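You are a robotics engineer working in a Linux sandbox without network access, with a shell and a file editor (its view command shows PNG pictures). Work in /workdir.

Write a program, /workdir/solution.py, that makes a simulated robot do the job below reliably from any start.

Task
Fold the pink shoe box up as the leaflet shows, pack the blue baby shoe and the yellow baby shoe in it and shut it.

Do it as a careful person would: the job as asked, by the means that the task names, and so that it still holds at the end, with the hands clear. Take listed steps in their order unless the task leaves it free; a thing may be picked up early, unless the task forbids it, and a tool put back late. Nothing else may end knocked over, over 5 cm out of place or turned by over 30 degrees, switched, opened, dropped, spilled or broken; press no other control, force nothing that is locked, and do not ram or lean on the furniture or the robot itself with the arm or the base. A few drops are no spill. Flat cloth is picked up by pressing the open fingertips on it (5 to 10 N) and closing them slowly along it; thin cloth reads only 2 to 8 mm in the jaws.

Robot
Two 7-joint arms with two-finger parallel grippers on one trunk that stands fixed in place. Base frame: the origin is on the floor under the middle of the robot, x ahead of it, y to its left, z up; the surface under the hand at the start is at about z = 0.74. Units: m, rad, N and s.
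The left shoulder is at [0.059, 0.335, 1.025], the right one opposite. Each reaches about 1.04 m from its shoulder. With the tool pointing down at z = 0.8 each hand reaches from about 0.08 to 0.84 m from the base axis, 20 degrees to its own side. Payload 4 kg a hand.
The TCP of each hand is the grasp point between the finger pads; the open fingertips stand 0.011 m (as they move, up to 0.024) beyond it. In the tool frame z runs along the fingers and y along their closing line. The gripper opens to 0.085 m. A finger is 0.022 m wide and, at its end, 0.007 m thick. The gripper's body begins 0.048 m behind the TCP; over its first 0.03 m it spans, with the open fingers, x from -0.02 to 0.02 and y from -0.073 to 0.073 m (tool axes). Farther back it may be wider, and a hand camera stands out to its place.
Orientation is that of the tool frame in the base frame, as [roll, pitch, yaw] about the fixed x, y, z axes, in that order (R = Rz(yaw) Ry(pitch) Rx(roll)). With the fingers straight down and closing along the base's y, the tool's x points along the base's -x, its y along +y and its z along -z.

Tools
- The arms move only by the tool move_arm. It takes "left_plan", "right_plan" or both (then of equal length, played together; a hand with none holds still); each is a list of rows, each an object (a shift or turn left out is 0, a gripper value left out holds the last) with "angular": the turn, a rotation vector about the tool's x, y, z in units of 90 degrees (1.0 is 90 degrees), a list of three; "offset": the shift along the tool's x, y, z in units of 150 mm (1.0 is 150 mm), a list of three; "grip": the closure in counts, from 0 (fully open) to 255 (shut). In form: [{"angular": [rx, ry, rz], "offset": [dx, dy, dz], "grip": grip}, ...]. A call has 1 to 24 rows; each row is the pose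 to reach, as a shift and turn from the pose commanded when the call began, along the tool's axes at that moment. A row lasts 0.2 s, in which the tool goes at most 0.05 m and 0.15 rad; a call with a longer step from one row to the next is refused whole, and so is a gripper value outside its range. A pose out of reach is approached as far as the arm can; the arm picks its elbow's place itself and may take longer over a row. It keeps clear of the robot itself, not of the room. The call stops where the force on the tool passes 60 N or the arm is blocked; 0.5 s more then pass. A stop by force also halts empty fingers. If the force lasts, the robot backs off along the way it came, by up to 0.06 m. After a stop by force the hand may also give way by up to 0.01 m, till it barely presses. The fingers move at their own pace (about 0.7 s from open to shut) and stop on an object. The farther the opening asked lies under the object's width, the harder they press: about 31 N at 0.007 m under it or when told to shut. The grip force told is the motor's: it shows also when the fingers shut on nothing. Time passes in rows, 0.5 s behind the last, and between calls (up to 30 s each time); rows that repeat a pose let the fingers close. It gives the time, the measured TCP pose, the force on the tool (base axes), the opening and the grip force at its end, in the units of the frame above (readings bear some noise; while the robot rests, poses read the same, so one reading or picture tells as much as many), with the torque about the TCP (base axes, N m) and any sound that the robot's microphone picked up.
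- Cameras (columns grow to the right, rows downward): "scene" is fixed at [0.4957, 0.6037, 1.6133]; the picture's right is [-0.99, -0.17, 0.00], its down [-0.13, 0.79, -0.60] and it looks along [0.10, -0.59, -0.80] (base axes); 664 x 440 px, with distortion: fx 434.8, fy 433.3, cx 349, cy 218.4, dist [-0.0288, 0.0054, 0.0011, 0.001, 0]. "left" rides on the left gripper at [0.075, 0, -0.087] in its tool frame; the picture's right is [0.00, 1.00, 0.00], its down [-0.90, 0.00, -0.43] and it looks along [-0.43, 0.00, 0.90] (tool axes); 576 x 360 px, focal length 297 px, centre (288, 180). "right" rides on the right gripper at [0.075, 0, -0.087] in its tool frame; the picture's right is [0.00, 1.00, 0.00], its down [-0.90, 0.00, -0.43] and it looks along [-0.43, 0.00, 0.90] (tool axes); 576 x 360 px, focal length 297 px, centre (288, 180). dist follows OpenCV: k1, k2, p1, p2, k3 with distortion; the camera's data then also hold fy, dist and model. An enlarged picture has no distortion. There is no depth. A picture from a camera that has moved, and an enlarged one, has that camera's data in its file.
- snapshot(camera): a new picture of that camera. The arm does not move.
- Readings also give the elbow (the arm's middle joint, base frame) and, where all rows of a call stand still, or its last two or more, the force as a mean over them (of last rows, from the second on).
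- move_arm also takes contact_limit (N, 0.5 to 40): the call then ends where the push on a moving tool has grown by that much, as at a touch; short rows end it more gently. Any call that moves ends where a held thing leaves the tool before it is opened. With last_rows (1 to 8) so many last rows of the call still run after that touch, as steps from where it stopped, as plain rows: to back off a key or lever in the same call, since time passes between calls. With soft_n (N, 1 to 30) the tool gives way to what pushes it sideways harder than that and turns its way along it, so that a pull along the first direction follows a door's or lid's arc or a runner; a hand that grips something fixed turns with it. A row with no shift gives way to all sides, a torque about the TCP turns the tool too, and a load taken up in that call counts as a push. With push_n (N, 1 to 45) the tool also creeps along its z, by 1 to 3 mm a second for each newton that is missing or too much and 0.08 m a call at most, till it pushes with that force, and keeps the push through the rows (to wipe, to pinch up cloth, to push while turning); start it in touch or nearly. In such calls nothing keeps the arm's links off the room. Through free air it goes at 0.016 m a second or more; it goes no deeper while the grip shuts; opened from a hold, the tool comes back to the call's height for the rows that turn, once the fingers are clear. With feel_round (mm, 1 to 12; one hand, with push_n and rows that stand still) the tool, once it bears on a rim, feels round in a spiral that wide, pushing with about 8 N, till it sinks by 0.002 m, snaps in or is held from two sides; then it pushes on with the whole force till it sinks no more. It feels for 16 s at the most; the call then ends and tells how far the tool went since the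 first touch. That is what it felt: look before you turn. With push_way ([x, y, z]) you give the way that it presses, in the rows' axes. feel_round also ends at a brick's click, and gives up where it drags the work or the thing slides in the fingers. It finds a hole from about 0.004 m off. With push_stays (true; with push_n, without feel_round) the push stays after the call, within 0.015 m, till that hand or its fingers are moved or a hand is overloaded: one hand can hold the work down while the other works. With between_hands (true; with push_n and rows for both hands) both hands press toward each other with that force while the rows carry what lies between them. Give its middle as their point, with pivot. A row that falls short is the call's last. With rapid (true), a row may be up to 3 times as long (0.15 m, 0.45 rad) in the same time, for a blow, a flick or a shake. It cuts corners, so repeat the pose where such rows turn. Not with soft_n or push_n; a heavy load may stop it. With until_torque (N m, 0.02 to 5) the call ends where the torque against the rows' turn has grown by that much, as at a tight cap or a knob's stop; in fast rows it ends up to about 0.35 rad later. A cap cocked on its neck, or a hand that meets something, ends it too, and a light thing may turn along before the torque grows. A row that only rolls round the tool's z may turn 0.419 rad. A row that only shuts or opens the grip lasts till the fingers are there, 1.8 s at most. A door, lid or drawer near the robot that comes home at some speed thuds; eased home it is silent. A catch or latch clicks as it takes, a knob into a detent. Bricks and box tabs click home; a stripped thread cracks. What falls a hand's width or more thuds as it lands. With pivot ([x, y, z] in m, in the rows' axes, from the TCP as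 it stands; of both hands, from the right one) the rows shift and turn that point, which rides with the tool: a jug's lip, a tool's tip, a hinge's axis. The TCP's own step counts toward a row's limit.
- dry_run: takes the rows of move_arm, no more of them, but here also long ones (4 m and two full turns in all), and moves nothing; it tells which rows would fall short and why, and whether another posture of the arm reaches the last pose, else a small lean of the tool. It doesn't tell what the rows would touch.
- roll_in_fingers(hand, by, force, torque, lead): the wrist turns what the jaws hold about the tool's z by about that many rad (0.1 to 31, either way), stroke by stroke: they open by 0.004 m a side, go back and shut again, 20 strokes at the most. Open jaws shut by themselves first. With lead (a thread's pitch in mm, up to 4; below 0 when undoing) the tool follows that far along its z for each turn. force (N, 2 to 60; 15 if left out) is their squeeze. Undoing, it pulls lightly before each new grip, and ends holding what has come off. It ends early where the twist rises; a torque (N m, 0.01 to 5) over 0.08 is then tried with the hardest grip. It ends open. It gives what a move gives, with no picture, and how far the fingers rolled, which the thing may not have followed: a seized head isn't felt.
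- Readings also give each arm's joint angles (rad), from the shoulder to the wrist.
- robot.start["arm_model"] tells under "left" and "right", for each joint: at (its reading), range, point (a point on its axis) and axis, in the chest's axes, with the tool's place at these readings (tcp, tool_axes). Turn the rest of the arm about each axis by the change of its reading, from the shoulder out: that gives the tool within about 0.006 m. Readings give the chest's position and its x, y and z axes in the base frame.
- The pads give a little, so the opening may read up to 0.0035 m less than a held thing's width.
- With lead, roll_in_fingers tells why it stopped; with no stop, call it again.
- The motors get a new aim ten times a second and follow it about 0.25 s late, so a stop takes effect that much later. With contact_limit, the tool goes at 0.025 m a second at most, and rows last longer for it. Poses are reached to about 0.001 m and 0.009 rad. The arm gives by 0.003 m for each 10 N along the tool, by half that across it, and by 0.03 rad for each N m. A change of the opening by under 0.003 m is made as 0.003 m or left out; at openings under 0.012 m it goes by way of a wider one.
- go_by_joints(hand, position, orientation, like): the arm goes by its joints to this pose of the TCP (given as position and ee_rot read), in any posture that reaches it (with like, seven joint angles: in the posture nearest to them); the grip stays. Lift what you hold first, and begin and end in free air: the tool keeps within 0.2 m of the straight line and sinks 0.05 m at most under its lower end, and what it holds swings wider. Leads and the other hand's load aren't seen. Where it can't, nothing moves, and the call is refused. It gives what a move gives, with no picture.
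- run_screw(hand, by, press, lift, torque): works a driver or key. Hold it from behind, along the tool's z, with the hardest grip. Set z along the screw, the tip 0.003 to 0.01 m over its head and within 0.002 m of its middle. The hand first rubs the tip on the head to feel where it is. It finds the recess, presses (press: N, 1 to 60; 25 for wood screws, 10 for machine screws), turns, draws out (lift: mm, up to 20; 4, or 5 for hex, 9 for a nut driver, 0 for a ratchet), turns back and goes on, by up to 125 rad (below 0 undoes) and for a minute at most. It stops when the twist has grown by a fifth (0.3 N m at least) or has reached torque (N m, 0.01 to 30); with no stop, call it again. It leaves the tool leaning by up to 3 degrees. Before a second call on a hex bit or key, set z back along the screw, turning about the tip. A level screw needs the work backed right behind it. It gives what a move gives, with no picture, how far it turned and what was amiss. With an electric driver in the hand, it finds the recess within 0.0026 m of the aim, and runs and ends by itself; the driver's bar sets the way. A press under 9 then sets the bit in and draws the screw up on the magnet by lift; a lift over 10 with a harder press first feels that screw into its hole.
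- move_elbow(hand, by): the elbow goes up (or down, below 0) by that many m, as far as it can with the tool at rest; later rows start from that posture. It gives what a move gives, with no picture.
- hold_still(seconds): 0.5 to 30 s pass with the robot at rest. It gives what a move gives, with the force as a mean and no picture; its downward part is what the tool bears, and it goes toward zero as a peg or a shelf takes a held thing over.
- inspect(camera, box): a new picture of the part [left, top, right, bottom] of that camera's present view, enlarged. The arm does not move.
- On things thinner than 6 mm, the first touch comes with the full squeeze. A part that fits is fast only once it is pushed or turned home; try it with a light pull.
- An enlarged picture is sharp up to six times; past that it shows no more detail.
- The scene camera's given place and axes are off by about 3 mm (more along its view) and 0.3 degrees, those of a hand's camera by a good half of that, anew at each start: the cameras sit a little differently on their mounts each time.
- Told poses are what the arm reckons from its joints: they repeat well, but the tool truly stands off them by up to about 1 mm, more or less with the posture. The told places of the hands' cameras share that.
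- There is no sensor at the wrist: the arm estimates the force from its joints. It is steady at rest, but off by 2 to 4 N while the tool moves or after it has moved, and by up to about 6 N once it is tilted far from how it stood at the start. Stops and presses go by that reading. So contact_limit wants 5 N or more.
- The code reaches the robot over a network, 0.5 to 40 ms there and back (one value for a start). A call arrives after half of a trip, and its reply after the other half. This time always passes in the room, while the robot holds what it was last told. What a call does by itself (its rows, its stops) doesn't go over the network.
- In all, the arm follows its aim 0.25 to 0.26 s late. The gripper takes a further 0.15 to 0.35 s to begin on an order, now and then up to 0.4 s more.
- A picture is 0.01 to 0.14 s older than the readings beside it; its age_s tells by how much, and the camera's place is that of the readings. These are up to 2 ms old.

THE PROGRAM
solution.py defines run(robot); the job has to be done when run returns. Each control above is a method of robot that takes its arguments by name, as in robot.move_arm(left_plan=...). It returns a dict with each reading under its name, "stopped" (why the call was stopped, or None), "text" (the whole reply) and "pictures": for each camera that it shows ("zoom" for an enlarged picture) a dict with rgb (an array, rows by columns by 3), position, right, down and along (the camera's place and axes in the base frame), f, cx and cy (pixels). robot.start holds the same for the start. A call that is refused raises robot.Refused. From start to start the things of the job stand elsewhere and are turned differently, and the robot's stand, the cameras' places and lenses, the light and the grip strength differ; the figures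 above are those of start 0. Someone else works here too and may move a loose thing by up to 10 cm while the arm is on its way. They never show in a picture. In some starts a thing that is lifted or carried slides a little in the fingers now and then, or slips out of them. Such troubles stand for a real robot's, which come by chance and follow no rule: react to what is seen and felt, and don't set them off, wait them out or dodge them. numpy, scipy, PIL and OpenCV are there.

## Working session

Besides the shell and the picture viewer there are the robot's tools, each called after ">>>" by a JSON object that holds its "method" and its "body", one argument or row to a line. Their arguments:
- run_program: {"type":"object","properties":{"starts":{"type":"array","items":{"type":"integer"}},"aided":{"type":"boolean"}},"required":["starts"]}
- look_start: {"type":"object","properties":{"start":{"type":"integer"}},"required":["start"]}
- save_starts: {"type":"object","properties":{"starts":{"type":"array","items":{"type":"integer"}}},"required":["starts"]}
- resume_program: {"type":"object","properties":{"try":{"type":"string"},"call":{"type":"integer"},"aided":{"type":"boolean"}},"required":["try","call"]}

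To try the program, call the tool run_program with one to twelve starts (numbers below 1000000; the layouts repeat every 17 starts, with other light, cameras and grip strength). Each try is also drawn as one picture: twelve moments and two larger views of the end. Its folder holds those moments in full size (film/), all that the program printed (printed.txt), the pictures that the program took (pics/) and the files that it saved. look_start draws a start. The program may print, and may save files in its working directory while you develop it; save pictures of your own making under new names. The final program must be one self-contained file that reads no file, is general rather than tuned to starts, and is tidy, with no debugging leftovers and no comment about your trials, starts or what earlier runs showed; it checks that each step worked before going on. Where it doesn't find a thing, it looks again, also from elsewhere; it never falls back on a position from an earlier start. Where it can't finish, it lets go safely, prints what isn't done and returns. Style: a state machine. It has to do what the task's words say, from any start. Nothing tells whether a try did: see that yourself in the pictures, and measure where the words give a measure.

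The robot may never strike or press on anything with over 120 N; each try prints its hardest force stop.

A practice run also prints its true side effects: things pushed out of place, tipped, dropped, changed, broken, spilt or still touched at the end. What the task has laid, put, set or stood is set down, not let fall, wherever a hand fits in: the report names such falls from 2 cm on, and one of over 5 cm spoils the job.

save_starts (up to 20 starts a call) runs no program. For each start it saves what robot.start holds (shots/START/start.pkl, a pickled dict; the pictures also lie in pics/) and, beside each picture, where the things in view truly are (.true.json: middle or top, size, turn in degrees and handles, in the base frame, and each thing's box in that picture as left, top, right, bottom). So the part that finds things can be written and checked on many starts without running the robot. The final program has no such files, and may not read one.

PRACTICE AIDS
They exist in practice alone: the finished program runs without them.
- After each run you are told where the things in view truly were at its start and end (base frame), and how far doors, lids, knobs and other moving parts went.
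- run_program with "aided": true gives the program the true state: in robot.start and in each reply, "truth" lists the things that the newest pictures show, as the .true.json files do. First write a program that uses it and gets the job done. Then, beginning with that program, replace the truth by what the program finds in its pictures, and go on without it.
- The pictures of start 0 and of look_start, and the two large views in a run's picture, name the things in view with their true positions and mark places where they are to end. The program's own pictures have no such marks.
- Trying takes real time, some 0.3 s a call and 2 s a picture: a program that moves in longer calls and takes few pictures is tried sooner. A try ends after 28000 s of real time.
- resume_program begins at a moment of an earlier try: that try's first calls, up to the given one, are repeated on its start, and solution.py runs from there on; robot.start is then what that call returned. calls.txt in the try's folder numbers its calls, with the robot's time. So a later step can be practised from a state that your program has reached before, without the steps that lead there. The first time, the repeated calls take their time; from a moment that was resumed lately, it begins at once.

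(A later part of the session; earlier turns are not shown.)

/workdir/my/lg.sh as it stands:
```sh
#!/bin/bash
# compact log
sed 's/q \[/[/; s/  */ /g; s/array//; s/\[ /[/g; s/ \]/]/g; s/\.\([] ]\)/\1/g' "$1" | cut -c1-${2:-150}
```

>>> {"method": "run_program", "body": {
  "starts": [55,56,57,58,59,60,61,62]
}}

```text
start 55: the program ran to its end; ended at 466 s after 257 calls; force stops 0; side effects: none; picture: runs/053_start55/film.png
truly, at the start (base frame, m): pink shoe box middle [0.392, 0.0, 0.741], turned -102.0 degrees; blue baby shoe middle [0.35, 0.251, 0.755], turned -110.0 degrees; pink shoe box inside top [0.394, -0.001, 0.743], turned -102.0 degrees; yellow baby shoe middle [0.431, -0.234, 0.755], turned 122.0 degrees; pink shoe box right back ear middle [0.464, -0.142, 0.741], turned to 0.0 degrees (shut 90.0, open 0.0); pink shoe box left back ear middle [0.516, 0.099, 0.741], turned to 0.0 degrees (shut 90.0, open 0.0); pink shoe box left side middle [0.418, 0.12, 0.741], turned to 0.0 degrees (shut 90.0, open 0.0); pink shoe box right side middle [0.366, -0.121, 0.741], turned to 0.0 degrees (shut 90.0, open 0.0); pink shoe box right lid wing middle [0.564, -0.152, 0.741], turned to 0.0 degrees (shut 90.0, open 0.0); pink shoe box back wall middle [0.491, -0.022, 0.741], turned to -0.0 degrees (shut 90.0, open 0.0); pink shoe box left lid wing middle [0.611, 0.067, 0.741], turned to 0.0 degrees (shut 90.0, open 0.0); pink shoe box left front ear middle [0.32, 0.141, 0.741], turned to -0.0 degrees (shut 90.0, open 0.0); pink shoe box right front ear middle [0.269, -0.1, 0.741], turned to -0.0 degrees (shut 90.0, open 0.0); pink shoe box lid middle [0.584, -0.042, 0.741], turned to 0.0 degrees (shut 90.0, open 0.0); pink shoe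 box front wall middle [0.294, 0.021, 0.741], turned to -0.0 degrees (shut 90.0, open 0.0); pink shoe box wall top middle [0.265, 0.027, 0.741], turned to -0.0 degrees (shut 90.0, open 0.0)
truly, at the end (base frame, m): pink shoe box middle [0.384, 0.008, 0.741], turned -91.0 degrees; pink shoe box inside top [0.386, 0.008, 0.743], turned -91.0 degrees; pink shoe box right lid wing middle [0.388, -0.083, 0.771], turned to 94.2 degrees (shut 90.0, open 0.0); pink shoe box left lid wing middle [0.39, 0.099, 0.771], turned to 93.5 degrees (shut 90.0, open 0.0); pink shoe box right side middle [0.383, -0.089, 0.768], turned to 89.7 degrees (shut 90.0, open 0.0); pink shoe box left side middle [0.385, 0.104, 0.768], turned to 89.7 degrees (shut 90.0, open 0.0); pink shoe box lid middle [0.391, 0.008, 0.791], turned to 94.9 degrees (shut 90.0, open 0.0); pink shoe box wall top middle [0.313, 0.009, 0.794], turned to 93.2 degrees (shut 90.0, open 0.0); pink shoe box back wall middle [0.46, 0.007, 0.768], turned to 87.8 degrees (shut 90.0, open 0.0); pink shoe box inner wall middle [0.317, 0.009, 0.768], turned to 86.0 degrees (shut 90.0, open 0.0); pink shoe box lid flap middle [0.322, 0.008, 0.766], turned to 84.8 degrees (shut 90.0, open 0.0); pink shoe box front wall middle [0.31, 0.009, 0.768], turned to 89.5 degrees (shut 90.0, open 0.0)
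truly, parts that move: pink shoe box right back ear turns from 90 (shut) to 0 (open) degrees: 0 at the start, -29.7 to 144.8 on the way, 89.5 at the end; pink shoe box left back ear turns from 90 (shut) to 0 (open) degrees: 0 at the start, -27.9 to 147.5 on the way, 89.5 at the end; pink shoe box left side turns from 90 (shut) to 0 (open) degrees: 0 at the start, 0 to 146.9 on the way, 89.7 at the end; pink shoe box right side turns from 90 (shut) to 0 (open) degrees: 0 at the start, 0 to 147.4 on the way, 89.7 at the end; pink shoe box right lid wing turns from 90 (shut) to 0 (open) degrees: 0 at the start, 0 to 162.1 on the way, 94.2 at the end; pink shoe box back wall turns from 90 (shut) to 0 (open) degrees: -0 at the start, -0.1 to 90.5 on the way, 87.8 at the end; pink shoe box left lid wing turns from 90 (shut) to 0 (open) degrees: 0 at the start, 0 to 162.1 on the way, 93.5 at the end; pink shoe box left front ear turns from 90 (shut) to 0 (open) degrees: -0 at the start, -27.9 to 147.1 on the way, 89.6 at the end
The box is folded, packed and shut.

start 56: the program ran to its end; ended at 472 s after 253 calls; force stops 0; side effects: none; picture: runs/053_start56/film.png
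truly, at the start (base frame, m): pink shoe box middle [0.457, 0.133, 0.741], turned -97.0 degrees; blue baby shoe middle [0.501, 0.353, 0.755], turned -149.0 degrees; pink shoe box inside top [0.459, 0.133, 0.743], turned -97.0 degrees; yellow baby shoe middle [0.498, -0.263, 0.755], turned -58.0 degrees; pink shoe box right back ear middle [0.54, -0.002, 0.741], turned to 0.0 degrees (shut 90.0, open 0.0); pink shoe box right side middle [0.441, 0.011, 0.741], turned to -0.0 degrees (shut 90.0, open 0.0); pink shoe box right lid wing middle [0.641, -0.003, 0.741], turned to 0.0 degrees (shut 90.0, open 0.0); pink shoe box right front ear middle [0.342, 0.024, 0.741], turned to -0.0 degrees (shut 90.0, open 0.0); pink shoe box left side middle [0.473, 0.255, 0.741], turned to -0.0 degrees (shut 90.0, open 0.0); pink shoe box back wall middle [0.557, 0.12, 0.741], turned to -0.0 degrees (shut 90.0, open 0.0); pink shoe box left front ear middle [0.373, 0.268, 0.741], turned to -0.0 degrees (shut 90.0, open 0.0); pink shoe box left back ear middle [0.572, 0.242, 0.741], turned to 0.0 degrees (shut 90.0, open 0.0); duster middle [0.614, 0.555, 0.759], its own corners [[0.683, 0.6, 0.741], [0.662, 0.526, 0.758], [0.524, 0.504, 0.741], [0.527, 0.586, 0.751]], 24% lying open; pink shoe box lid middle [0.652, 0.108, 0.741], turned to 0.0 degrees (shut 90.0, open 0.0); pink shoe box lid flap middle [0.742, 0.097, 0.741], turned to 0.0 degrees (shut 90.0, open 0.0); pink shoe box left lid wing middle [0.669, 0.219, 0.741], turned to 0.0 degrees (shut 90.0, open 0.0)
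truly, at the end (base frame, m): pink shoe box middle [0.391, 0.001, 0.741], turned -89.0 degrees; pink shoe box inside top [0.393, 0.001, 0.743], turned -89.0 degrees; pink shoe box right lid wing middle [0.398, -0.089, 0.771], turned to 94.7 degrees (shut 90.0, open 0.0); pink shoe box left lid wing middle [0.394, 0.092, 0.771], turned to 93.7 degrees (shut 90.0, open 0.0); pink shoe box right side middle [0.394, -0.096, 0.768], turned to 89.7 degrees (shut 90.0, open 0.0); pink shoe box left side middle [0.389, 0.098, 0.768], turned to 89.7 degrees (shut 90.0, open 0.0); pink shoe box lid middle [0.398, 0.001, 0.791], turned to 94.9 degrees (shut 90.0, open 0.0); pink shoe box right back ear middle [0.464, -0.064, 0.768], turned to 89.5 degrees (shut 90.0, open 0.0); pink shoe box wall top middle [0.32, -0.001, 0.794], turned to 93.9 degrees (shut 90.0, open 0.0); pink shoe box back wall middle [0.466, 0.003, 0.768], turned to 87.8 degrees (shut 90.0, open 0.0); pink shoe box inner wall middle [0.324, -0.001, 0.768], turned to 85.4 degrees (shut 90.0, open 0.0); pink shoe box lid flap middle [0.329, -0.001, 0.766], turned to 84.7 degrees (shut 90.0, open 0.0); pink shoe box front wall middle [0.317, -0.001, 0.768], turned to 89.5 degrees (shut 90.0, open 0.0)
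truly, parts that move: pink shoe box right back ear turns from 90 (shut) to 0 (open) degrees: 0 at the start, -27.9 to 148.1 on the way, 89.5 at the end; pink shoe box right side turns from 90 (shut) to 0 (open) degrees: -0 at the start, -0 to 146.8 on the way, 89.7 at the end; pink shoe box right lid wing turns from 90 (shut) to 0 (open) degrees: 0 at the start, 0 to 162.5 on the way, 94.7 at the end; pink shoe box right front ear turns from 90 (shut) to 0 (open) degrees: -0 at the start, -27.9 to 145.6 on the way, 89.6 at the end; pink shoe box left side turns from 90 (shut) to 0 (open) degrees: -0 at the start, -0 to 146.8 on the way, 89.7 at the end; pink shoe box back wall turns from 90 (shut) to 0 (open) degrees: -0 at the start, -0.2 to 90.5 on the way, 87.8 at the end; pink shoe box left front ear turns from 90 (shut) to 0 (open) degrees: -0 at the start, -27.9 to 144.5 on the way, 89.6 at the end; pink shoe box left back ear turns from 90 (shut) to 0 (open) degrees: 0 at the start, -27.9 to 146.5 on the way, 89.5 at the end
yellow shoe: the shoe is not in the jaws
The box is folded, packed and shut.

start 57: the program ran to its end; ended at 429 s after 232 calls; force stops 0; side effects: none; picture: runs/053_start57/film.png
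truly, at the start (base frame, m): pink shoe box middle [0.378, -0.061, 0.741], turned -107.0 degrees; blue baby shoe middle [0.371, 0.266, 0.755], turned -139.0 degrees; pink shoe box inside top [0.38, -0.062, 0.743], turned -107.0 degrees; yellow baby shoe middle [0.407, -0.352, 0.755], turned -42.0 degrees; pink shoe box right lid wing middle [0.537, -0.226, 0.741], turned to 0.0 degrees (shut 90.0, open 0.0); pink shoe box right back ear middle [0.439, -0.208, 0.741], turned to 0.0 degrees (shut 90.0, open 0.0); pink shoe box lid middle [0.566, -0.117, 0.741], turned to -0.0 degrees (shut 90.0, open 0.0); pink shoe box back wall middle [0.475, -0.09, 0.741], turned to -0.0 degrees (shut 90.0, open 0.0); pink shoe box right side middle [0.343, -0.179, 0.741], turned to 0.0 degrees (shut 90.0, open 0.0); pink shoe box lid flap middle [0.653, -0.143, 0.741], turned to 0.0 degrees (shut 90.0, open 0.0); pink shoe box left side middle [0.413, 0.057, 0.741], turned to 0.0 degrees (shut 90.0, open 0.0); pink shoe box left back ear middle [0.509, 0.028, 0.741], turned to 0.0 degrees (shut 90.0, open 0.0); pink shoe box left front ear middle [0.317, 0.085, 0.741], turned to -0.0 degrees (shut 90.0, open 0.0); pink shoe box right front ear middle [0.247, -0.151, 0.741], turned to -0.0 degrees (shut 90.0, open 0.0); pink shoe box left lid wing middle [0.601, -0.011, 0.741], turned to 0.0 degrees (shut 90.0, open 0.0); pink shoe box front wall middle [0.282, -0.033, 0.741], turned to -0.0 degrees (shut 90.0, open 0.0)
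truly, at the end (base frame, m): pink shoe box middle [0.389, 0.0, 0.741], turned -91.0 degrees; pink shoe box inside top [0.391, 0.0, 0.743], turned -91.0 degrees; pink shoe box left lid wing middle [0.395, 0.09, 0.771], turned to 93.5 degrees (shut 90.0, open 0.0); pink shoe box right lid wing middle [0.393, -0.091, 0.771], turned to 94.4 degrees (shut 90.0, open 0.0); pink shoe box left side middle [0.39, 0.096, 0.768], turned to 89.8 degrees (shut 90.0, open 0.0); pink shoe box right side middle [0.388, -0.097, 0.768], turned to 89.8 degrees (shut 90.0, open 0.0); pink shoe box lid middle [0.396, 0.0, 0.791], turned to 94.9 degrees (shut 90.0, open 0.0); pink shoe box wall top middle [0.318, 0.0, 0.795], turned to 89.7 degrees (shut 90.0, open 0.0); pink shoe box back wall middle [0.464, -0.001, 0.768], turned to 87.8 degrees (shut 90.0, open 0.0); pink shoe box inner wall middle [0.322, 0.0, 0.768], turned to 89.5 degrees (shut 90.0, open 0.0); pink shoe box lid flap middle [0.326, 0.0, 0.766], turned to 84.8 degrees (shut 90.0, open 0.0); pink shoe box front wall middle [0.315, 0.0, 0.768], turned to 89.5 degrees (shut 90.0, open 0.0)
truly, parts that move: pink shoe box right lid wing turns from 90 (shut) to 0 (open) degrees: 0 at the start, 0 to 162.1 on the way, 94.4 at the end; pink shoe box right back ear turns from 90 (shut) to 0 (open) degrees: 0 at the start, -27.9 to 148.5 on the way, 89.5 at the end; pink shoe box lid turns from 90 (shut) to 0 (open) degrees: -0 at the start, -0.6 to 95 on the way, 94.9 at the end; pink shoe box back wall turns from 90 (shut) to 0 (open) degrees: -0 at the start, -2.9 to 90.5 on the way, 87.8 at the end; pink shoe box right side turns from 90 (shut) to 0 (open) degrees: 0 at the start, 0 to 146.8 on the way, 89.8 at the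 end; pink shoe box lid flap turns from 90 (shut) to 0 (open) degrees: 0 at the start, 0 to 117.8 on the way, 84.8 at the end; pink shoe box left side turns from 90 (shut) to 0 (open) degrees: 0 at the start, 0 to 147.5 on the way, 89.8 at the end; pink shoe box left back ear turns from 90 (shut) to 0 (open) degrees: 0 at the start, -30.3 to 146.2 on the way, 89.5 at the end
The box is folded, packed and shut.

start 58: the program ran to its end; ended at 480 s after 269 calls; force stops 0; side effects: none; picture: runs/053_start58/film.png
truly, at the start (base frame, m): pink shoe box middle [0.392, 0.076, 0.741], turned -107.0 degrees; blue baby shoe middle [0.411, 0.32, 0.755], turned -156.0 degrees; pink shoe box inside top [0.394, 0.076, 0.743], turned -107.0 degrees; yellow baby shoe middle [0.484, -0.183, 0.755], turned -146.0 degrees; pink shoe box left side middle [0.427, 0.194, 0.741], turned to 0.0 degrees (shut 90.0, open 0.0); pink shoe box left back ear middle [0.523, 0.165, 0.741], turned to 0.0 degrees (shut 90.0, open 0.0); pink shoe box right back ear middle [0.452, -0.07, 0.741], turned to 0.0 degrees (shut 90.0, open 0.0); duster middle [0.564, 0.605, 0.759], its own corners [[0.633, 0.65, 0.741], [0.612, 0.576, 0.758], [0.474, 0.554, 0.741], [0.477, 0.636, 0.751]], 24% lying open; pink shoe box left front ear middle [0.331, 0.223, 0.741], turned to -0.0 degrees (shut 90.0, open 0.0); pink shoe box right lid wing middle [0.551, -0.088, 0.741], turned to 0.0 degrees (shut 90.0, open 0.0); pink shoe box right side middle [0.357, -0.042, 0.741], turned to 0.0 degrees (shut 90.0, open 0.0); pink shoe box left lid wing middle [0.615, 0.126, 0.741], turned to 0.0 degrees (shut 90.0, open 0.0); pink shoe box back wall middle [0.488, 0.047, 0.741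], turned to -0.0 degrees (shut 90.0, open 0.0); pink shoe box lid middle [0.58, 0.02, 0.741], turned to 0.0 degrees (shut 90.0, open 0.0); pink shoe box right front ear middle [0.261, -0.013, 0.741], turned to -0.0 degrees (shut 90.0, open 0.0); pink shoe box lid flap middle [0.667, -0.006, 0.741], turned to 0.0 degrees (shut 90.0, open 0.0)
truly, at the end (base frame, m): pink shoe box middle [0.39, 0.036, 0.741], turned -90.0 degrees; pink shoe box inside top [0.392, 0.036, 0.743], turned -90.0 degrees; pink shoe box right lid wing middle [0.396, -0.055, 0.771], turned to 94.8 degrees (shut 90.0, open 0.0); pink shoe box left lid wing middle [0.394, 0.127, 0.771], turned to 93.3 degrees (shut 90.0, open 0.0); pink shoe box right side middle [0.391, -0.061, 0.768], turned to 89.7 degrees (shut 90.0, open 0.0); pink shoe box left side middle [0.39, 0.132, 0.768], turned to 89.7 degrees (shut 90.0, open 0.0); pink shoe box lid middle [0.397, 0.036, 0.791], turned to 94.9 degrees (shut 90.0, open 0.0); pink shoe box wall top middle [0.319, 0.035, 0.794], turned to 93.6 degrees (shut 90.0, open 0.0); pink shoe box back wall middle [0.465, 0.036, 0.768], turned to 87.8 degrees (shut 90.0, open 0.0); pink shoe box inner wall middle [0.323, 0.035, 0.768], turned to 85.6 degrees (shut 90.0, open 0.0); pink shoe box lid flap middle [0.328, 0.035, 0.766], turned to 84.8 degrees (shut 90.0, open 0.0); pink shoe box front wall middle [0.316, 0.035, 0.768], turned to 89.5 degrees (shut 90.0, open 0.0)
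truly, parts that move: pink shoe box left side turns from 90 (shut) to 0 (open) degrees: 0 at the start, 0 to 146.7 on the way, 89.7 at the end; pink shoe box left back ear turns from 90 (shut) to 0 (open) degrees: 0 at the start, -27.9 to 147.2 on the way, 89.5 at the end; pink shoe box right back ear turns from 90 (shut) to 0 (open) degrees: 0 at the start, -29.1 to 147 on the way, 89.5 at the end; pink shoe box left front ear turns from 90 (shut) to 0 (open) degrees: -0 at the start, -27.9 to 145.4 on the way, 89.6 at the end; pink shoe box right lid wing turns from 90 (shut) to 0 (open) degrees: 0 at the start, 0 to 162.7 on the way, 94.8 at the end; pink shoe box right side turns from 90 (shut) to 0 (open) degrees: 0 at the start, 0 to 147.2 on the way, 89.7 at the end; pink shoe box left lid wing turns from 90 (shut) to 0 (open) degrees: 0 at the start, 0 to 162.6 on the way, 93.3 at the end; pink shoe box back wall turns from 90 (shut) to 0 (open) degrees: -0 at the start, -0.1 to 90.5 on the way, 87.8 at the end
clear: a finger met something beside the shoe
blue shoe: stopped in row 8 (left hand): the held thing left the tool; the commanded pose is now the measured one
The box is folded, packed and shut.

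start 59: the program ran to its end; ended at 419 s after 220 calls; force stops 0; side effects: none; picture: runs/053_start59/film.png
truly, at the start (base frame, m): pink shoe box middle [0.397, -0.03, 0.741], turned -109.0 degrees; blue baby shoe middle [0.396, 0.256, 0.755], turned 73.0 degrees; pink shoe box inside top [0.399, -0.031, 0.743], turned -109.0 degrees; yellow baby shoe middle [0.401, -0.305, 0.755], turned 74.0 degrees; pink shoe box right lid wing middle [0.548, -0.203, 0.741], turned to 0.0 degrees (shut 90.0, open 0.0); pink shoe box right back ear middle [0.45, -0.18, 0.741], turned to 0.0 degrees (shut 90.0, open 0.0); pink shoe box left side middle [0.438, 0.086, 0.741], turned to 0.0 degrees (shut 90.0, open 0.0); pink shoe box right side middle [0.356, -0.147, 0.741], turned to 0.0 degrees (shut 90.0, open 0.0); pink shoe box lid middle [0.582, -0.096, 0.741], turned to 0.0 degrees (shut 90.0, open 0.0); pink shoe box back wall middle [0.492, -0.064, 0.741], turned to -0.0 degrees (shut 90.0, open 0.0); pink shoe box left back ear middle [0.532, 0.052, 0.741], turned to 0.0 degrees (shut 90.0, open 0.0); pink shoe box left front ear middle [0.344, 0.119, 0.741], turned to -0.0 degrees (shut 90.0, open 0.0); pink shoe box lid flap middle [0.668, -0.126, 0.741], turned to 0.0 degrees (shut 90.0, open 0.0); pink shoe box left lid wing middle [0.623, 0.009, 0.741], turned to 0.0 degrees (shut 90.0, open 0.0); pink shoe box right front ear middle [0.262, -0.113, 0.741], turned to -0.0 degrees (shut 90.0, open 0.0); duster middle [0.514, 0.505, 0.759], its own corners [[0.583, 0.55, 0.741], [0.562, 0.476, 0.758], [0.424, 0.454, 0.741], [0.427, 0.537, 0.751]], 24% lying open
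truly, at the end (base frame, m): pink shoe box middle [0.394, -0.023, 0.742], turned -89.0 degrees; blue baby shoe middle [0.396, 0.256, 0.755], turned 73.0 degrees; pink shoe box inside top [0.396, -0.023, 0.743], turned -89.0 degrees; yellow baby shoe middle [0.401, -0.305, 0.755], turned 74.0 degrees; pink shoe box left back ear middle [0.467, 0.046, 0.768], turned to 83.2 degrees (shut 90.0, open 0.0); pink shoe box right back ear middle [0.469, -0.089, 0.768], turned to 84.3 degrees (shut 90.0, open 0.0); pink shoe box left lid wing middle [0.592, 0.072, 0.762], turned to 94.2 degrees (shut 90.0, open 0.0); pink shoe box right side middle [0.396, -0.12, 0.768], turned to 89.2 degrees (shut 90.0, open 0.0); pink shoe box left side middle [0.392, 0.074, 0.768], turned to 89.2 degrees (shut 90.0, open 0.0); pink shoe box right lid wing middle [0.596, -0.131, 0.742], turned to 0.8 degrees (shut 90.0, open 0.0); pink shoe box back wall middle [0.495, -0.021, 0.742], turned to -0.1 degrees (shut 90.0, open 0.0); pink shoe box lid middle [0.591, -0.019, 0.741], turned to 0.1 degrees (shut 90.0, open 0.0); pink shoe box wall top middle [0.323, -0.025, 0.795], turned to 89.9 degrees (shut 90.0, open 0.0); pink shoe box inner wall middle [0.327, -0.025, 0.768], turned to 89.4 degrees (shut 90.0, open 0.0); pink shoe box front wall middle [0.32, -0.025, 0.768], turned to 89.5 degrees (shut 90.0, open 0.0); pink shoe box lid flap middle [0.681, -0.017, 0.742], turned to 0.1 degrees (shut 90.0, open 0.0)
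truly, parts that move: pink shoe box right lid wing turns from 90 (shut) to 0 (open) degrees: 0 at the start, 0 to 0.8 on the way, 0.8 at the end; pink shoe box right back ear turns from 90 (shut) to 0 (open) degrees: 0 at the start, -27.9 to 147.7 on the way, 84.3 at the end; pink shoe box left side turns from 90 (shut) to 0 (open) degrees: 0 at the start, 0 to 147 on the way, 89.2 at the end; pink shoe box right side turns from 90 (shut) to 0 (open) degrees: 0 at the start, 0 to 146.8 on the way, 89.2 at the end; pink shoe box lid turns from 90 (shut) to 0 (open) degrees: 0 at the start, -0.2 to 0.1 on the way, 0.1 at the end; pink shoe box back wall turns from 90 (shut) to 0 (open) degrees: -0 at the start, -0.2 to 0.2 on the way, -0.1 at the end; pink shoe box left back ear turns from 90 (shut) to 0 (open) degrees: 0 at the start, -28.2 to 145.6 on the way, 83.2 at the end; pink shoe box left front ear turns from 90 (shut) to 0 (open) degrees: -0 at the start, -28.3 to 146.3 on the way, 89.6 at the end
Not done: right wing, flap, back, blue shoe, yellow shoe, lid

start 60: the program ran to its end; ended at 426 s after 229 calls; force stops 0; side effects: none; picture: runs/053_start60/film.png
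truly, at the start (base frame, m): pink shoe box middle [0.533, -0.041, 0.741], turned -126.0 degrees; blue baby shoe middle [0.44, 0.238, 0.755], turned 173.0 degrees; pink shoe box inside top [0.535, -0.042, 0.743], turned -126.0 degrees; yellow baby shoe middle [0.404, -0.268, 0.755], turned -59.0 degrees; pink shoe box left front ear middle [0.525, 0.117, 0.741], turned to -0.0 degrees (shut 90.0, open 0.0); pink shoe box left side middle [0.606, 0.058, 0.741], turned to 0.0 degrees (shut 90.0, open 0.0); pink shoe box wall top middle [0.428, 0.036, 0.741], turned to -0.0 degrees (shut 90.0, open 0.0); pink shoe box inner wall middle [0.404, 0.054, 0.741], turned to 0.0 degrees (shut 90.0, open 0.0); pink shoe box front wall middle [0.452, 0.019, 0.741], turned to -0.0 degrees (shut 90.0, open 0.0); pink shoe box right back ear middle [0.541, -0.199, 0.741], turned to 0.0 degrees (shut 90.0, open 0.0); pink shoe box right side middle [0.46, -0.14, 0.741], turned to 0.0 degrees (shut 90.0, open 0.0); pink shoe box left back ear middle [0.687, -0.001, 0.741], turned to 0.0 degrees (shut 90.0, open 0.0); pink shoe box right lid wing middle [0.628, -0.249, 0.741], turned to 0.0 degrees (shut 90.0, open 0.0); pink shoe box back wall middle [0.614, -0.101, 0.741], turned to -0.0 degrees (shut 90.0, open 0.0); pink shoe box right front ear middle [0.38, -0.081, 0.741], turned to -0.0 degrees (shut 90.0, open 0.0); pink shoe box lid middle [0.691, -0.157, 0.741], turned to 0.0 degrees (shut 90.0, open 0.0)
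truly, at the end (base frame, m): pink shoe box inside top [0.399, -0.001, 0.743], turned -90.0 degrees; pink shoe box right lid wing middle [0.403, -0.091, 0.771], turned to 94.2 degrees (shut 90.0, open 0.0); pink shoe box left lid wing middle [0.402, 0.09, 0.771], turned to 93.8 degrees (shut 90.0, open 0.0); pink shoe box right side middle [0.398, -0.097, 0.768], turned to 89.7 degrees (shut 90.0, open 0.0); pink shoe box left side middle [0.397, 0.096, 0.768], turned to 89.7 degrees (shut 90.0, open 0.0); pink shoe box lid middle [0.405, 0.0, 0.791], turned to 94.9 degrees (shut 90.0, open 0.0); pink shoe box wall top middle [0.327, -0.001, 0.794], turned to 92.8 degrees (shut 90.0, open 0.0); pink shoe box back wall middle [0.473, 0.0, 0.768], turned to 87.8 degrees (shut 90.0, open 0.0); pink shoe box inner wall middle [0.33, -0.001, 0.768], turned to 86.5 degrees (shut 90.0, open 0.0); pink shoe box lid flap middle [0.335, -0.001, 0.766], turned to 84.8 degrees (shut 90.0, open 0.0); pink shoe box front wall middle [0.323, -0.001, 0.768], turned to 89.5 degrees (shut 90.0, open 0.0)
truly, parts that move: pink shoe box left front ear turns from 90 (shut) to 0 (open) degrees: -0 at the start, -30.4 to 144.9 on the way, 89.6 at the end; pink shoe box left side turns from 90 (shut) to 0 (open) degrees: 0 at the start, 0 to 147.5 on the way, 89.7 at the end; pink shoe box wall top turns from 90 (shut) to 0 (open) degrees: -0 at the start, -1.9 to 93.2 on the way, 92.8 at the end; pink shoe box inner wall turns from 90 (shut) to 0 (open) degrees: 0 at the start, -2.5 to 108.9 on the way, 86.5 at the end; pink shoe box front wall turns from 90 (shut) to 0 (open) degrees: -0 at the start, -0 to 90.7 on the way, 89.5 at the end; pink shoe box right back ear turns from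 90 (shut) to 0 (open) degrees: 0 at the start, -27.9 to 146.6 on the way, 89.5 at the end; pink shoe box right side turns from 90 (shut) to 0 (open) degrees: 0 at the start, 0 to 146.7 on the way, 89.7 at the end; pink shoe box left back ear turns from 90 (shut) to 0 (open) degrees: 0 at the start, -30.3 to 146.4 on the way, 89.5 at the end
The box is folded, packed and shut.

start 61: the program ran to its end; ended at 427 s after 230 calls; force stops 0; side effects: none; picture: runs/053_start61/film.png
truly, at the start (base frame, m): pink shoe box middle [0.374, -0.026, 0.741], turned -58.0 degrees; blue baby shoe middle [0.356, 0.257, 0.755], turned -124.0 degrees; pink shoe box inside top [0.375, -0.025, 0.743], turned -58.0 degrees; yellow baby shoe middle [0.362, -0.313, 0.755], turned -143.0 degrees; pink shoe box left lid wing middle [0.484, 0.175, 0.741], turned to 0.0 degrees (shut 90.0, open 0.0); pink shoe box lid middle [0.54, 0.078, 0.741], turned to 0.0 degrees (shut 90.0, open 0.0); pink shoe box lid flap middle [0.618, 0.126, 0.741], turned to 0.0 degrees (shut 90.0, open 0.0); pink shoe box left back ear middle [0.394, 0.131, 0.741], turned to 0.0 degrees (shut 90.0, open 0.0); pink shoe box back wall middle [0.459, 0.027, 0.741], turned to -0.0 degrees (shut 90.0, open 0.0); pink shoe box right side middle [0.439, -0.131, 0.741], turned to 0.0 degrees (shut 90.0, open 0.0); pink shoe box right front ear middle [0.354, -0.183, 0.741], turned to -0.0 degrees (shut 90.0, open 0.0); pink shoe box right lid wing middle [0.603, -0.015, 0.741], turned to 0.0 degrees (shut 90.0, open 0.0); pink shoe box right back ear middle [0.524, -0.077, 0.741], turned to 0.0 degrees (shut 90.0, open 0.0); pink shoe box left side middle [0.309, 0.078, 0.741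], turned to 0.0 degrees (shut 90.0, open 0.0); pink shoe box front wall middle [0.288, -0.08, 0.741], turned to -0.0 degrees (shut 90.0, open 0.0); pink shoe box wall top middle [0.263, -0.095, 0.741], turned to -0.0 degrees (shut 90.0, open 0.0)
truly, at the end (base frame, m): pink shoe box middle [0.389, -0.011, 0.741], turned -91.0 degrees; pink shoe box inside top [0.391, -0.011, 0.743], turned -91.0 degrees; pink shoe box left lid wing middle [0.395, 0.079, 0.771], turned to 94.2 degrees (shut 90.0, open 0.0); pink shoe box right lid wing middle [0.393, -0.102, 0.771], turned to 93.5 degrees (shut 90.0, open 0.0); pink shoe box left side middle [0.39, 0.085, 0.768], turned to 89.7 degrees (shut 90.0, open 0.0); pink shoe box right side middle [0.388, -0.108, 0.768], turned to 89.7 degrees (shut 90.0, open 0.0); pink shoe box lid middle [0.396, -0.011, 0.791], turned to 94.9 degrees (shut 90.0, open 0.0); pink shoe box wall top middle [0.318, -0.011, 0.794], turned to 92.1 degrees (shut 90.0, open 0.0); pink shoe box back wall middle [0.464, -0.012, 0.768], turned to 87.8 degrees (shut 90.0, open 0.0); pink shoe box inner wall middle [0.322, -0.011, 0.768], turned to 87.1 degrees (shut 90.0, open 0.0); pink shoe box lid flap middle [0.326, -0.011, 0.766], turned to 84.8 degrees (shut 90.0, open 0.0); pink shoe box front wall middle [0.315, -0.011, 0.768], turned to 89.5 degrees (shut 90.0, open 0.0)
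truly, parts that move: pink shoe box left lid wing turns from 90 (shut) to 0 (open) degrees: 0 at the start, 0 to 161.7 on the way, 94.2 at the end; pink shoe box lid turns from 90 (shut) to 0 (open) degrees: 0 at the start, -0.2 to 95 on the way, 94.9 at the end; pink shoe box lid flap turns from 90 (shut) to 0 (open) degrees: 0 at the start, 0 to 112.2 on the way, 84.8 at the end; pink shoe box left back ear turns from 90 (shut) to 0 (open) degrees: 0 at the start, -27.9 to 146.7 on the way, 89.5 at the end; pink shoe box back wall turns from 90 (shut) to 0 (open) degrees: -0 at the start, -0.1 to 90.5 on the way, 87.8 at the end; pink shoe box right side turns from 90 (shut) to 0 (open) degrees: 0 at the start, 0 to 146.8 on the way, 89.7 at the end; pink shoe box right front ear turns from 90 (shut) to 0 (open) degrees: -0 at the start, -27.9 to 147.5 on the way, 89.6 at the end; pink shoe box right lid wing turns from 90 (shut) to 0 (open) degrees: 0 at the start, 0 to 162.7 on the way, 93.5 at the end
The box is folded, packed and shut.

start 62: the program ran to its end; ended at 454 s after 245 calls; force stops 0; side effects: none; picture: runs/053_start62/film.png
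truly, at the start (base frame, m): pink shoe box middle [0.499, -0.011, 0.741], turned -117.0 degrees; blue baby shoe middle [0.519, 0.291, 0.755], turned 117.0 degrees; pink shoe box inside top [0.501, -0.012, 0.743], turned -117.0 degrees; yellow baby shoe middle [0.493, -0.294, 0.755], turned -120.0 degrees; pink shoe box left front ear middle [0.466, 0.144, 0.741], turned to -0.0 degrees (shut 90.0, open 0.0); pink shoe box left side middle [0.556, 0.098, 0.741], turned to 0.0 degrees (shut 90.0, open 0.0); pink shoe box left back ear middle [0.645, 0.053, 0.741], turned to 0.0 degrees (shut 90.0, open 0.0); pink shoe box front wall middle [0.41, 0.035, 0.741], turned to -0.0 degrees (shut 90.0, open 0.0); pink shoe box right back ear middle [0.532, -0.166, 0.741], turned to 0.0 degrees (shut 90.0, open 0.0); pink shoe box wall top middle [0.383, 0.048, 0.741], turned to -0.0 degrees (shut 90.0, open 0.0); pink shoe box inner wall middle [0.357, 0.062, 0.741], turned to -0.0 degrees (shut 90.0, open 0.0); pink shoe box right side middle [0.443, -0.121, 0.741], turned to 0.0 degrees (shut 90.0, open 0.0); pink shoe box right lid wing middle [0.626, -0.202, 0.741], turned to 0.0 degrees (shut 90.0, open 0.0); pink shoe box back wall middle [0.589, -0.057, 0.741], turned to -0.0 degrees (shut 90.0, open 0.0); pink shoe box right front ear middle [0.354, -0.075, 0.741], turned to -0.0 degrees (shut 90.0, open 0.0); pink shoe box left lid wing middle [0.728, -0.002, 0.741], turned to 0.0 degrees (shut 90.0, open 0.0)
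truly, at the end (base frame, m): pink shoe box middle [0.393, 0.0, 0.741], turned -88.0 degrees; pink shoe box inside top [0.395, 0.0, 0.743], turned -88.0 degrees; pink shoe box right lid wing middle [0.401, -0.09, 0.771], turned to 94.2 degrees (shut 90.0, open 0.0); pink shoe box left lid wing middle [0.395, 0.091, 0.771], turned to 93.5 degrees (shut 90.0, open 0.0); pink shoe box right side middle [0.396, -0.097, 0.768], turned to 89.8 degrees (shut 90.0, open 0.0); pink shoe box left side middle [0.39, 0.096, 0.768], turned to 89.8 degrees (shut 90.0, open 0.0); pink shoe box lid middle [0.4, 0.0, 0.791], turned to 94.9 degrees (shut 90.0, open 0.0); pink shoe box right back ear middle [0.466, -0.065, 0.768], turned to 89.5 degrees (shut 90.0, open 0.0); pink shoe box wall top middle [0.322, -0.003, 0.795], turned to 90.0 degrees (shut 90.0, open 0.0); pink shoe box back wall middle [0.468, 0.003, 0.768], turned to 87.8 degrees (shut 90.0, open 0.0); pink shoe box inner wall middle [0.326, -0.002, 0.768], turned to 89.3 degrees (shut 90.0, open 0.0); pink shoe box lid flap middle [0.33, -0.002, 0.766], turned to 84.8 degrees (shut 90.0, open 0.0); pink shoe box front wall middle [0.319, -0.003, 0.768], turned to 89.5 degrees (shut 90.0, open 0.0)
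truly, parts that move: pink shoe box left front ear turns from 90 (shut) to 0 (open) degrees: -0 at the start, -27.9 to 143.7 on the way, 89.6 at the end; pink shoe box left side turns from 90 (shut) to 0 (open) degrees: 0 at the start, -0.1 to 146.9 on the way, 89.8 at the end; pink shoe box left back ear turns from 90 (shut) to 0 (open) degrees: 0 at the start, -27.9 to 148.5 on the way, 89.5 at the end; pink shoe box front wall turns from 90 (shut) to 0 (open) degrees: -0 at the start, -0.1 to 90.5 on the way, 89.5 at the end; pink shoe box right back ear turns from 90 (shut) to 0 (open) degrees: 0 at the start, -27.9 to 148.5 on the way, 89.5 at the end; pink shoe box wall top turns from 90 (shut) to 0 (open) degrees: -0 at the start, -0.5 to 92.7 on the way, 90 at the end; pink shoe box inner wall turns from 90 (shut) to 0 (open) degrees: -0 at the start, -0.6 to 108.5 on the way, 89.3 at the end; pink shoe box right side turns from 90 (shut) to 0 (open) degrees: 0 at the start, 0 to 146.8 on the way, 89.8 at the end
The box is folded, packed and shut.
```

```bash
cd /workdir; for s in 55 56 57 58 59 60 61 62; do echo == $s; grep STATE runs/053_start$s/log.txt | awk '{printf "%s%s(%s) ", $2, ($3=="v"?"":$3), ($0 ~ /ok True/ ? "+" : "-")}'; echo; done; grep -n STATE runs/053_start59/log.txt | my/lg.sh /dev/stdin 200; my/lg.sh runs/053_start59/log.txt 170 | tail -52 | head -30
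```

```text
== 55
find(-) clear(-) clear(-) square(-) calibrate(+) leftside(+) rightside(+) leftears(+) rightears(+) front(+) leftwing(+) rightwing(+) flap(+) back(+) blueshoe(-) yellowshoe(-) lid(+) 
== 56
find(-) clear(-) square(-) calibrate(+) leftside(+) rightside(+) leftears(+) rightears(+) front(+) leftwing(+) rightwing(+) flap(+) back(+) blueshoe(-) yellowshoe(-) yellowshoe(-) lid(+) 
== 57
find(-) square(-) calibrate(+) leftside(+) rightside(+) leftears(+) rightears(+) front(+) leftwing(+) rightwing(+) flap(+) back(+) blueshoe(-) yellowshoe(-) lid(+) 
== 58
find(-) clear(-) clear(-) square(-) calibrate(+) leftside(+) rightside(+) leftears(+) rightears(+) front(+) leftwing(+) rightwing(+) flap(+) back(+) blueshoe(-) blueshoe(-) yellowshoe(-) lid(+) 
== 59
find(-) square(-) calibrate(+) leftside(+) rightside(+) leftears(+) rightears(+) front(+) leftwing(+) rightwing(-) rightwing(-) rightwing(-) rightwing(-) rightwing(-) 
== 60
find(-) square(-) calibrate(+) leftside(+) rightside(+) leftears(+) rightears(+) front(+) leftwing(+) rightwing(+) flap(+) back(+) blueshoe(-) yellowshoe(-) lid(+) 
== 61
find(-) square(-) calibrate(+) leftside(+) rightside(+) leftears(+) rightears(+) front(+) leftwing(+) rightwing(+) flap(+) back(+) blueshoe(-) yellowshoe(-) lid(+) 
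== 62
find(-) square(-) calibrate(+) leftside(+) rightside(+) leftears(+) rightears(+) front(+) leftwing(+) rightwing(-) rightwing(+) flap(+) back(+) blueshoe(-) yellowshoe(-) lid(+) 
4:STATE find v 1 n 6 t 2.3 seen True ok False [397.1 -31.6] -19.9 b[-97 268 87] y[95 -257 -85] mis [0.0, 0.0] agr 79346
19:STATE square v 3 n 19 t 26.4 seen True ok False [387.4 -15.8] -1.1 b[2 268 71] y[23 -287 81] mis [0.0, 0.003] agr 93011
26:STATE calibrate v 5 n 25 t 30.7 seen True ok True [386.8 -16.9] -0.0 b[7 269 70] y[19 -287 80] mis [0.0, 0.0] agr 96029
42:STATE left side v 7 n 41 t 62.5 seen True ok True [387.5 -18.5] 0.5 LS=86 LFE=-14 LBE=-14 b[9 271 70] y[15 -286 79] mis [0.0, 0.0] agr 111853
58:STATE right side v 9 n 57 t 94.2 seen True ok True [387.5 -18.1] 0.3 RS=86 RFE=-12 RBE=-12 b[8 271 69] y[16 -287 80] mis [0.0, 0.0] agr 101798
77:STATE left ears v 11 n 76 t 129.9 seen True ok True [387 -19] 0.3 LS=83 LFE=84 LBE=83 b[8 272 70] y[17 -286 79] mis [0.0, 0.0] agr 97700
96:STATE right ears v 13 n 95 t 165.1 seen True ok True [387.9 -18.7] 0.2 RS=84 RFE=85 RBE=85 b[7 272 70] y[16 -285 80] mis [0.0, 0.0] agr 97571
139:STATE front v 15 n 132 t 248.5 seen True ok True [388.4 -20] 0.1 LS=90 LFE=90 RS=89 RFE=90 front=90 ridge=90 inner=90 b[4 274 70] y[16 -285 81] mis [0.0, 0.0] agr 62111
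155:STATE left wing v 17 n 146 t 275.2 seen True ok True [390.4 -18.5] -0.6 LW=94 b[3 272 67] y[17 -286 76] mis [0.0, 0.0] agr 96322
171:STATE right wing v 19 n 161 t 303.5 seen True ok False [391.8 -19.2] -0.4 RW=-1 b[3 271 69] y[16 -285 77] mis [0.0, 0.0] agr 97310
187:STATE right wing v 21 n 176 t 330.7 seen True ok False [392.3 -20.7] 0.1 RW=1 b[4 272 69] y[12 -284 76] mis [0.0, 0.0] agr 98353
203:STATE right wing v 23 n 191 t 360.4 seen True ok False [393.3 -22.1] 0.6 b[6 274 68] y[9 -282 75] mis [0.0, 0.0] agr 97633
219:STATE right wing v 25 n 206 t 388.2 seen True ok False [393.6 -22.7] 0.8 b[6 275 66] y[7 -282 75] mis [0.0, 0.0] agr 97762
235:STATE right wing v 27 n 221 t 418.9 seen True ok False [395.3 -24.3] 1.4 b[7 277 64] y[3 -280 74] mis [0.0, 0.0] agr 96791
173 329.3 l [506.8 110.8 955 180 10 0 0] give [0.3 -0.8 0.6] w 0.0 F [-0.7 0 1.1] j [-1 46 -54 68 28 89 133]
173 329.3 r [506.8 -149.2 955 180 10 0 0] give [0.2 0.7 0.2] w 0.0 F [-0.6 0.3 -0.3] j [3 38 -32 72 14 84 147]
LOOK 21 n 176 misfit before [0.0, 0.0]
STATE right wing v 21 n 176 t 330.7 seen True ok False [392.3 -20.7] 0.1 RW=1 b[4 272 69] y[12 -284 76] mis [0.0, 0.0] agr 98353
177 333.7 r [610.6 -175.9 840 90.1 0 0 0] give [-0 0.5 0.5] w 0.0 F [0.9 -0.4 0.2] j [30 47 29 75 -23 64 91]
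177 333.7 l [550.2 19.6 840 180.1 -0 10 0] give [0.1 -0.3 -0.2] w 0.0 F [-1 -0.6 1.1] j [2 54 -52 78 37 61 125]
LOOK 22 n 180 misfit before [0.0, 0.0]
181 338.4 r [610.6 -175.9 750 90.1 0 0 0] give [-0.5 0.6 0.1] w 0.0 F [0.2 0 0.3] j [-1 56 -32 77 32 55 52]
181 338.4 l [550.2 19.6 754 180.1 -0 10 0] give [0.2 -0.9 0.9] w 0.0 F [-0.2 0.3 0.5] j [3 60 -48 81 42 52 123]
182 339.7 l [550.2 19.6 731 180.1 -0 10 0] give [-0 -0.6 12.2] w 0.0 F [-6.9 4.5 21] j [3 61 -47 82 43 50 122]
183 343.7 r [610.6 -140.6 773 90.1 0 0 0] give [0 0 0.4] w 0.0 F [1.5 1.2 0.7] j [3 56 -32 74 30 59 51]
184 346.5 r [610.6 -149.5 757.5 90.1 0.1 -35 0] give [0 0.1 0.6] w 0.0 F [-1.5 0.4 0.4] j [-28 69 -54 82 20 44 76]
185 349.4 r [610.5 -87.7 749.4 90.1 0 -15.7 0] give [0.2 0.4 0.7] w 0.0 F [-0.2 -0.4 1.9] j [-5 60 -39 78 25 47 57]
187 357.0 r [610.6 -135.9 768.8 90.1 0.1 -35 0] give [-0.3 0.3 0.1] w 0.0 F [-0.8 1.2 2.4] j [-26 67 -54 83 19 43 75]
188 358.4 l [550.2 19.6 865 180.1 -0 10 0] give [0.1 -0.1 0.9] w 0.0 F [-0.9 1 0.7] j [2 52 -53 76 35 64 126]
188 358.4 r [610.6 -135.9 865 90.1 0.1 -35 0] give [0.1 -0.1 0.3] w 0.0 F [-0.2 1.9 1.6] j [-28 59 -58 80 15 52 72]
189 360.4 l [507.3 109.3 955 180 10 0 0] give [-0.4 -0.4 0.8] w 0.0 F [0 0.3 0.7] j [-1 46 -54 67 29 90 133]
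189 360.4 r [507.3 -150.7 955 180 10 0 0] give [-0.3 -0.2 0.3] w 0.0 F [-0.7 0.9 1] j [-11 50 -69 72 38 93 129]
LOOK 23 n 191 misfit before [0.0, 0.0]
STATE right wing v 23 n 191 t 360.4 seen True ok False [393.3 -22.1] 0.6 b[6 274 68] y[9 -282 75] mis [0.0, 0.0] agr 97633
192 363.2 r [613.1 -175.2 840 90.6 0 0 0] give [0 0.2 -0.2] w 0.0 F [-0.9 0.2 1.3] j [19 45 6 74 -5 62 79]
192 363.2 l [550.9 19.7 840 180.6 -0.1 10 0] give [-0.1 -0.8 0.2] w 0.0 F [-0.2 -2 0.5] j [2 54 -52 78 36 60 125]
LOOK 24 n 194 misfit before [0.0, 0.0]
195 364.4 r [613.1 -175.2 750 90.6 0 0 0] give [0.7 0 -0.5] w 0.0 F [-0.2 0.1 0.5] j [18 52 5 77 -5 51 79]
195 364.4 l [550.9 19.7 754 180.6 -0.1 10 0] give [-0.2 -0.6 0.1] w 0.0 F [-0.6 -1.6 -0.2] j [3 60 -47 82 41 50 122]
196 365.7 l [550.9 19.7 731 180.6 -0.1 10 0] give [-0.1 -0.4 12] w 0.0 F [-5.4 5.2 21.3] j [4 61 -46 82 42 49 122]
197 369.6 r [612.7 -139.9 773 90.6 0 0 0] give [-0 0.3 0.5] w 0.0 F [-0.6 1.2 0.2] j [21 51 5 74 -5 55 75]
198 372.5 r [612.8 -148.8 757.5 90.6 0.4 -35 0] give [-0.6 0.7 0.5] w 0.0 F [-1.1 1.1 2] j [-12 57 -21 83 -25 45 110]
199 375.2 r [612.1 -87 749.4 90.6 0.2 -15.7 0] give [-0.1 0.2 0.4] w 0.0 F [0.3 0 0.7] j [12 53 -6 78 -15 46 85]
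201 382.6 r [612.6 -135.3 768.8 90.6 0.4 -35 0] give [-0.6 -0.1 0.8] w 0.0 F [-0.1 1.9 -0.5] j [-11 56 -21 82 -25 46 108]
```

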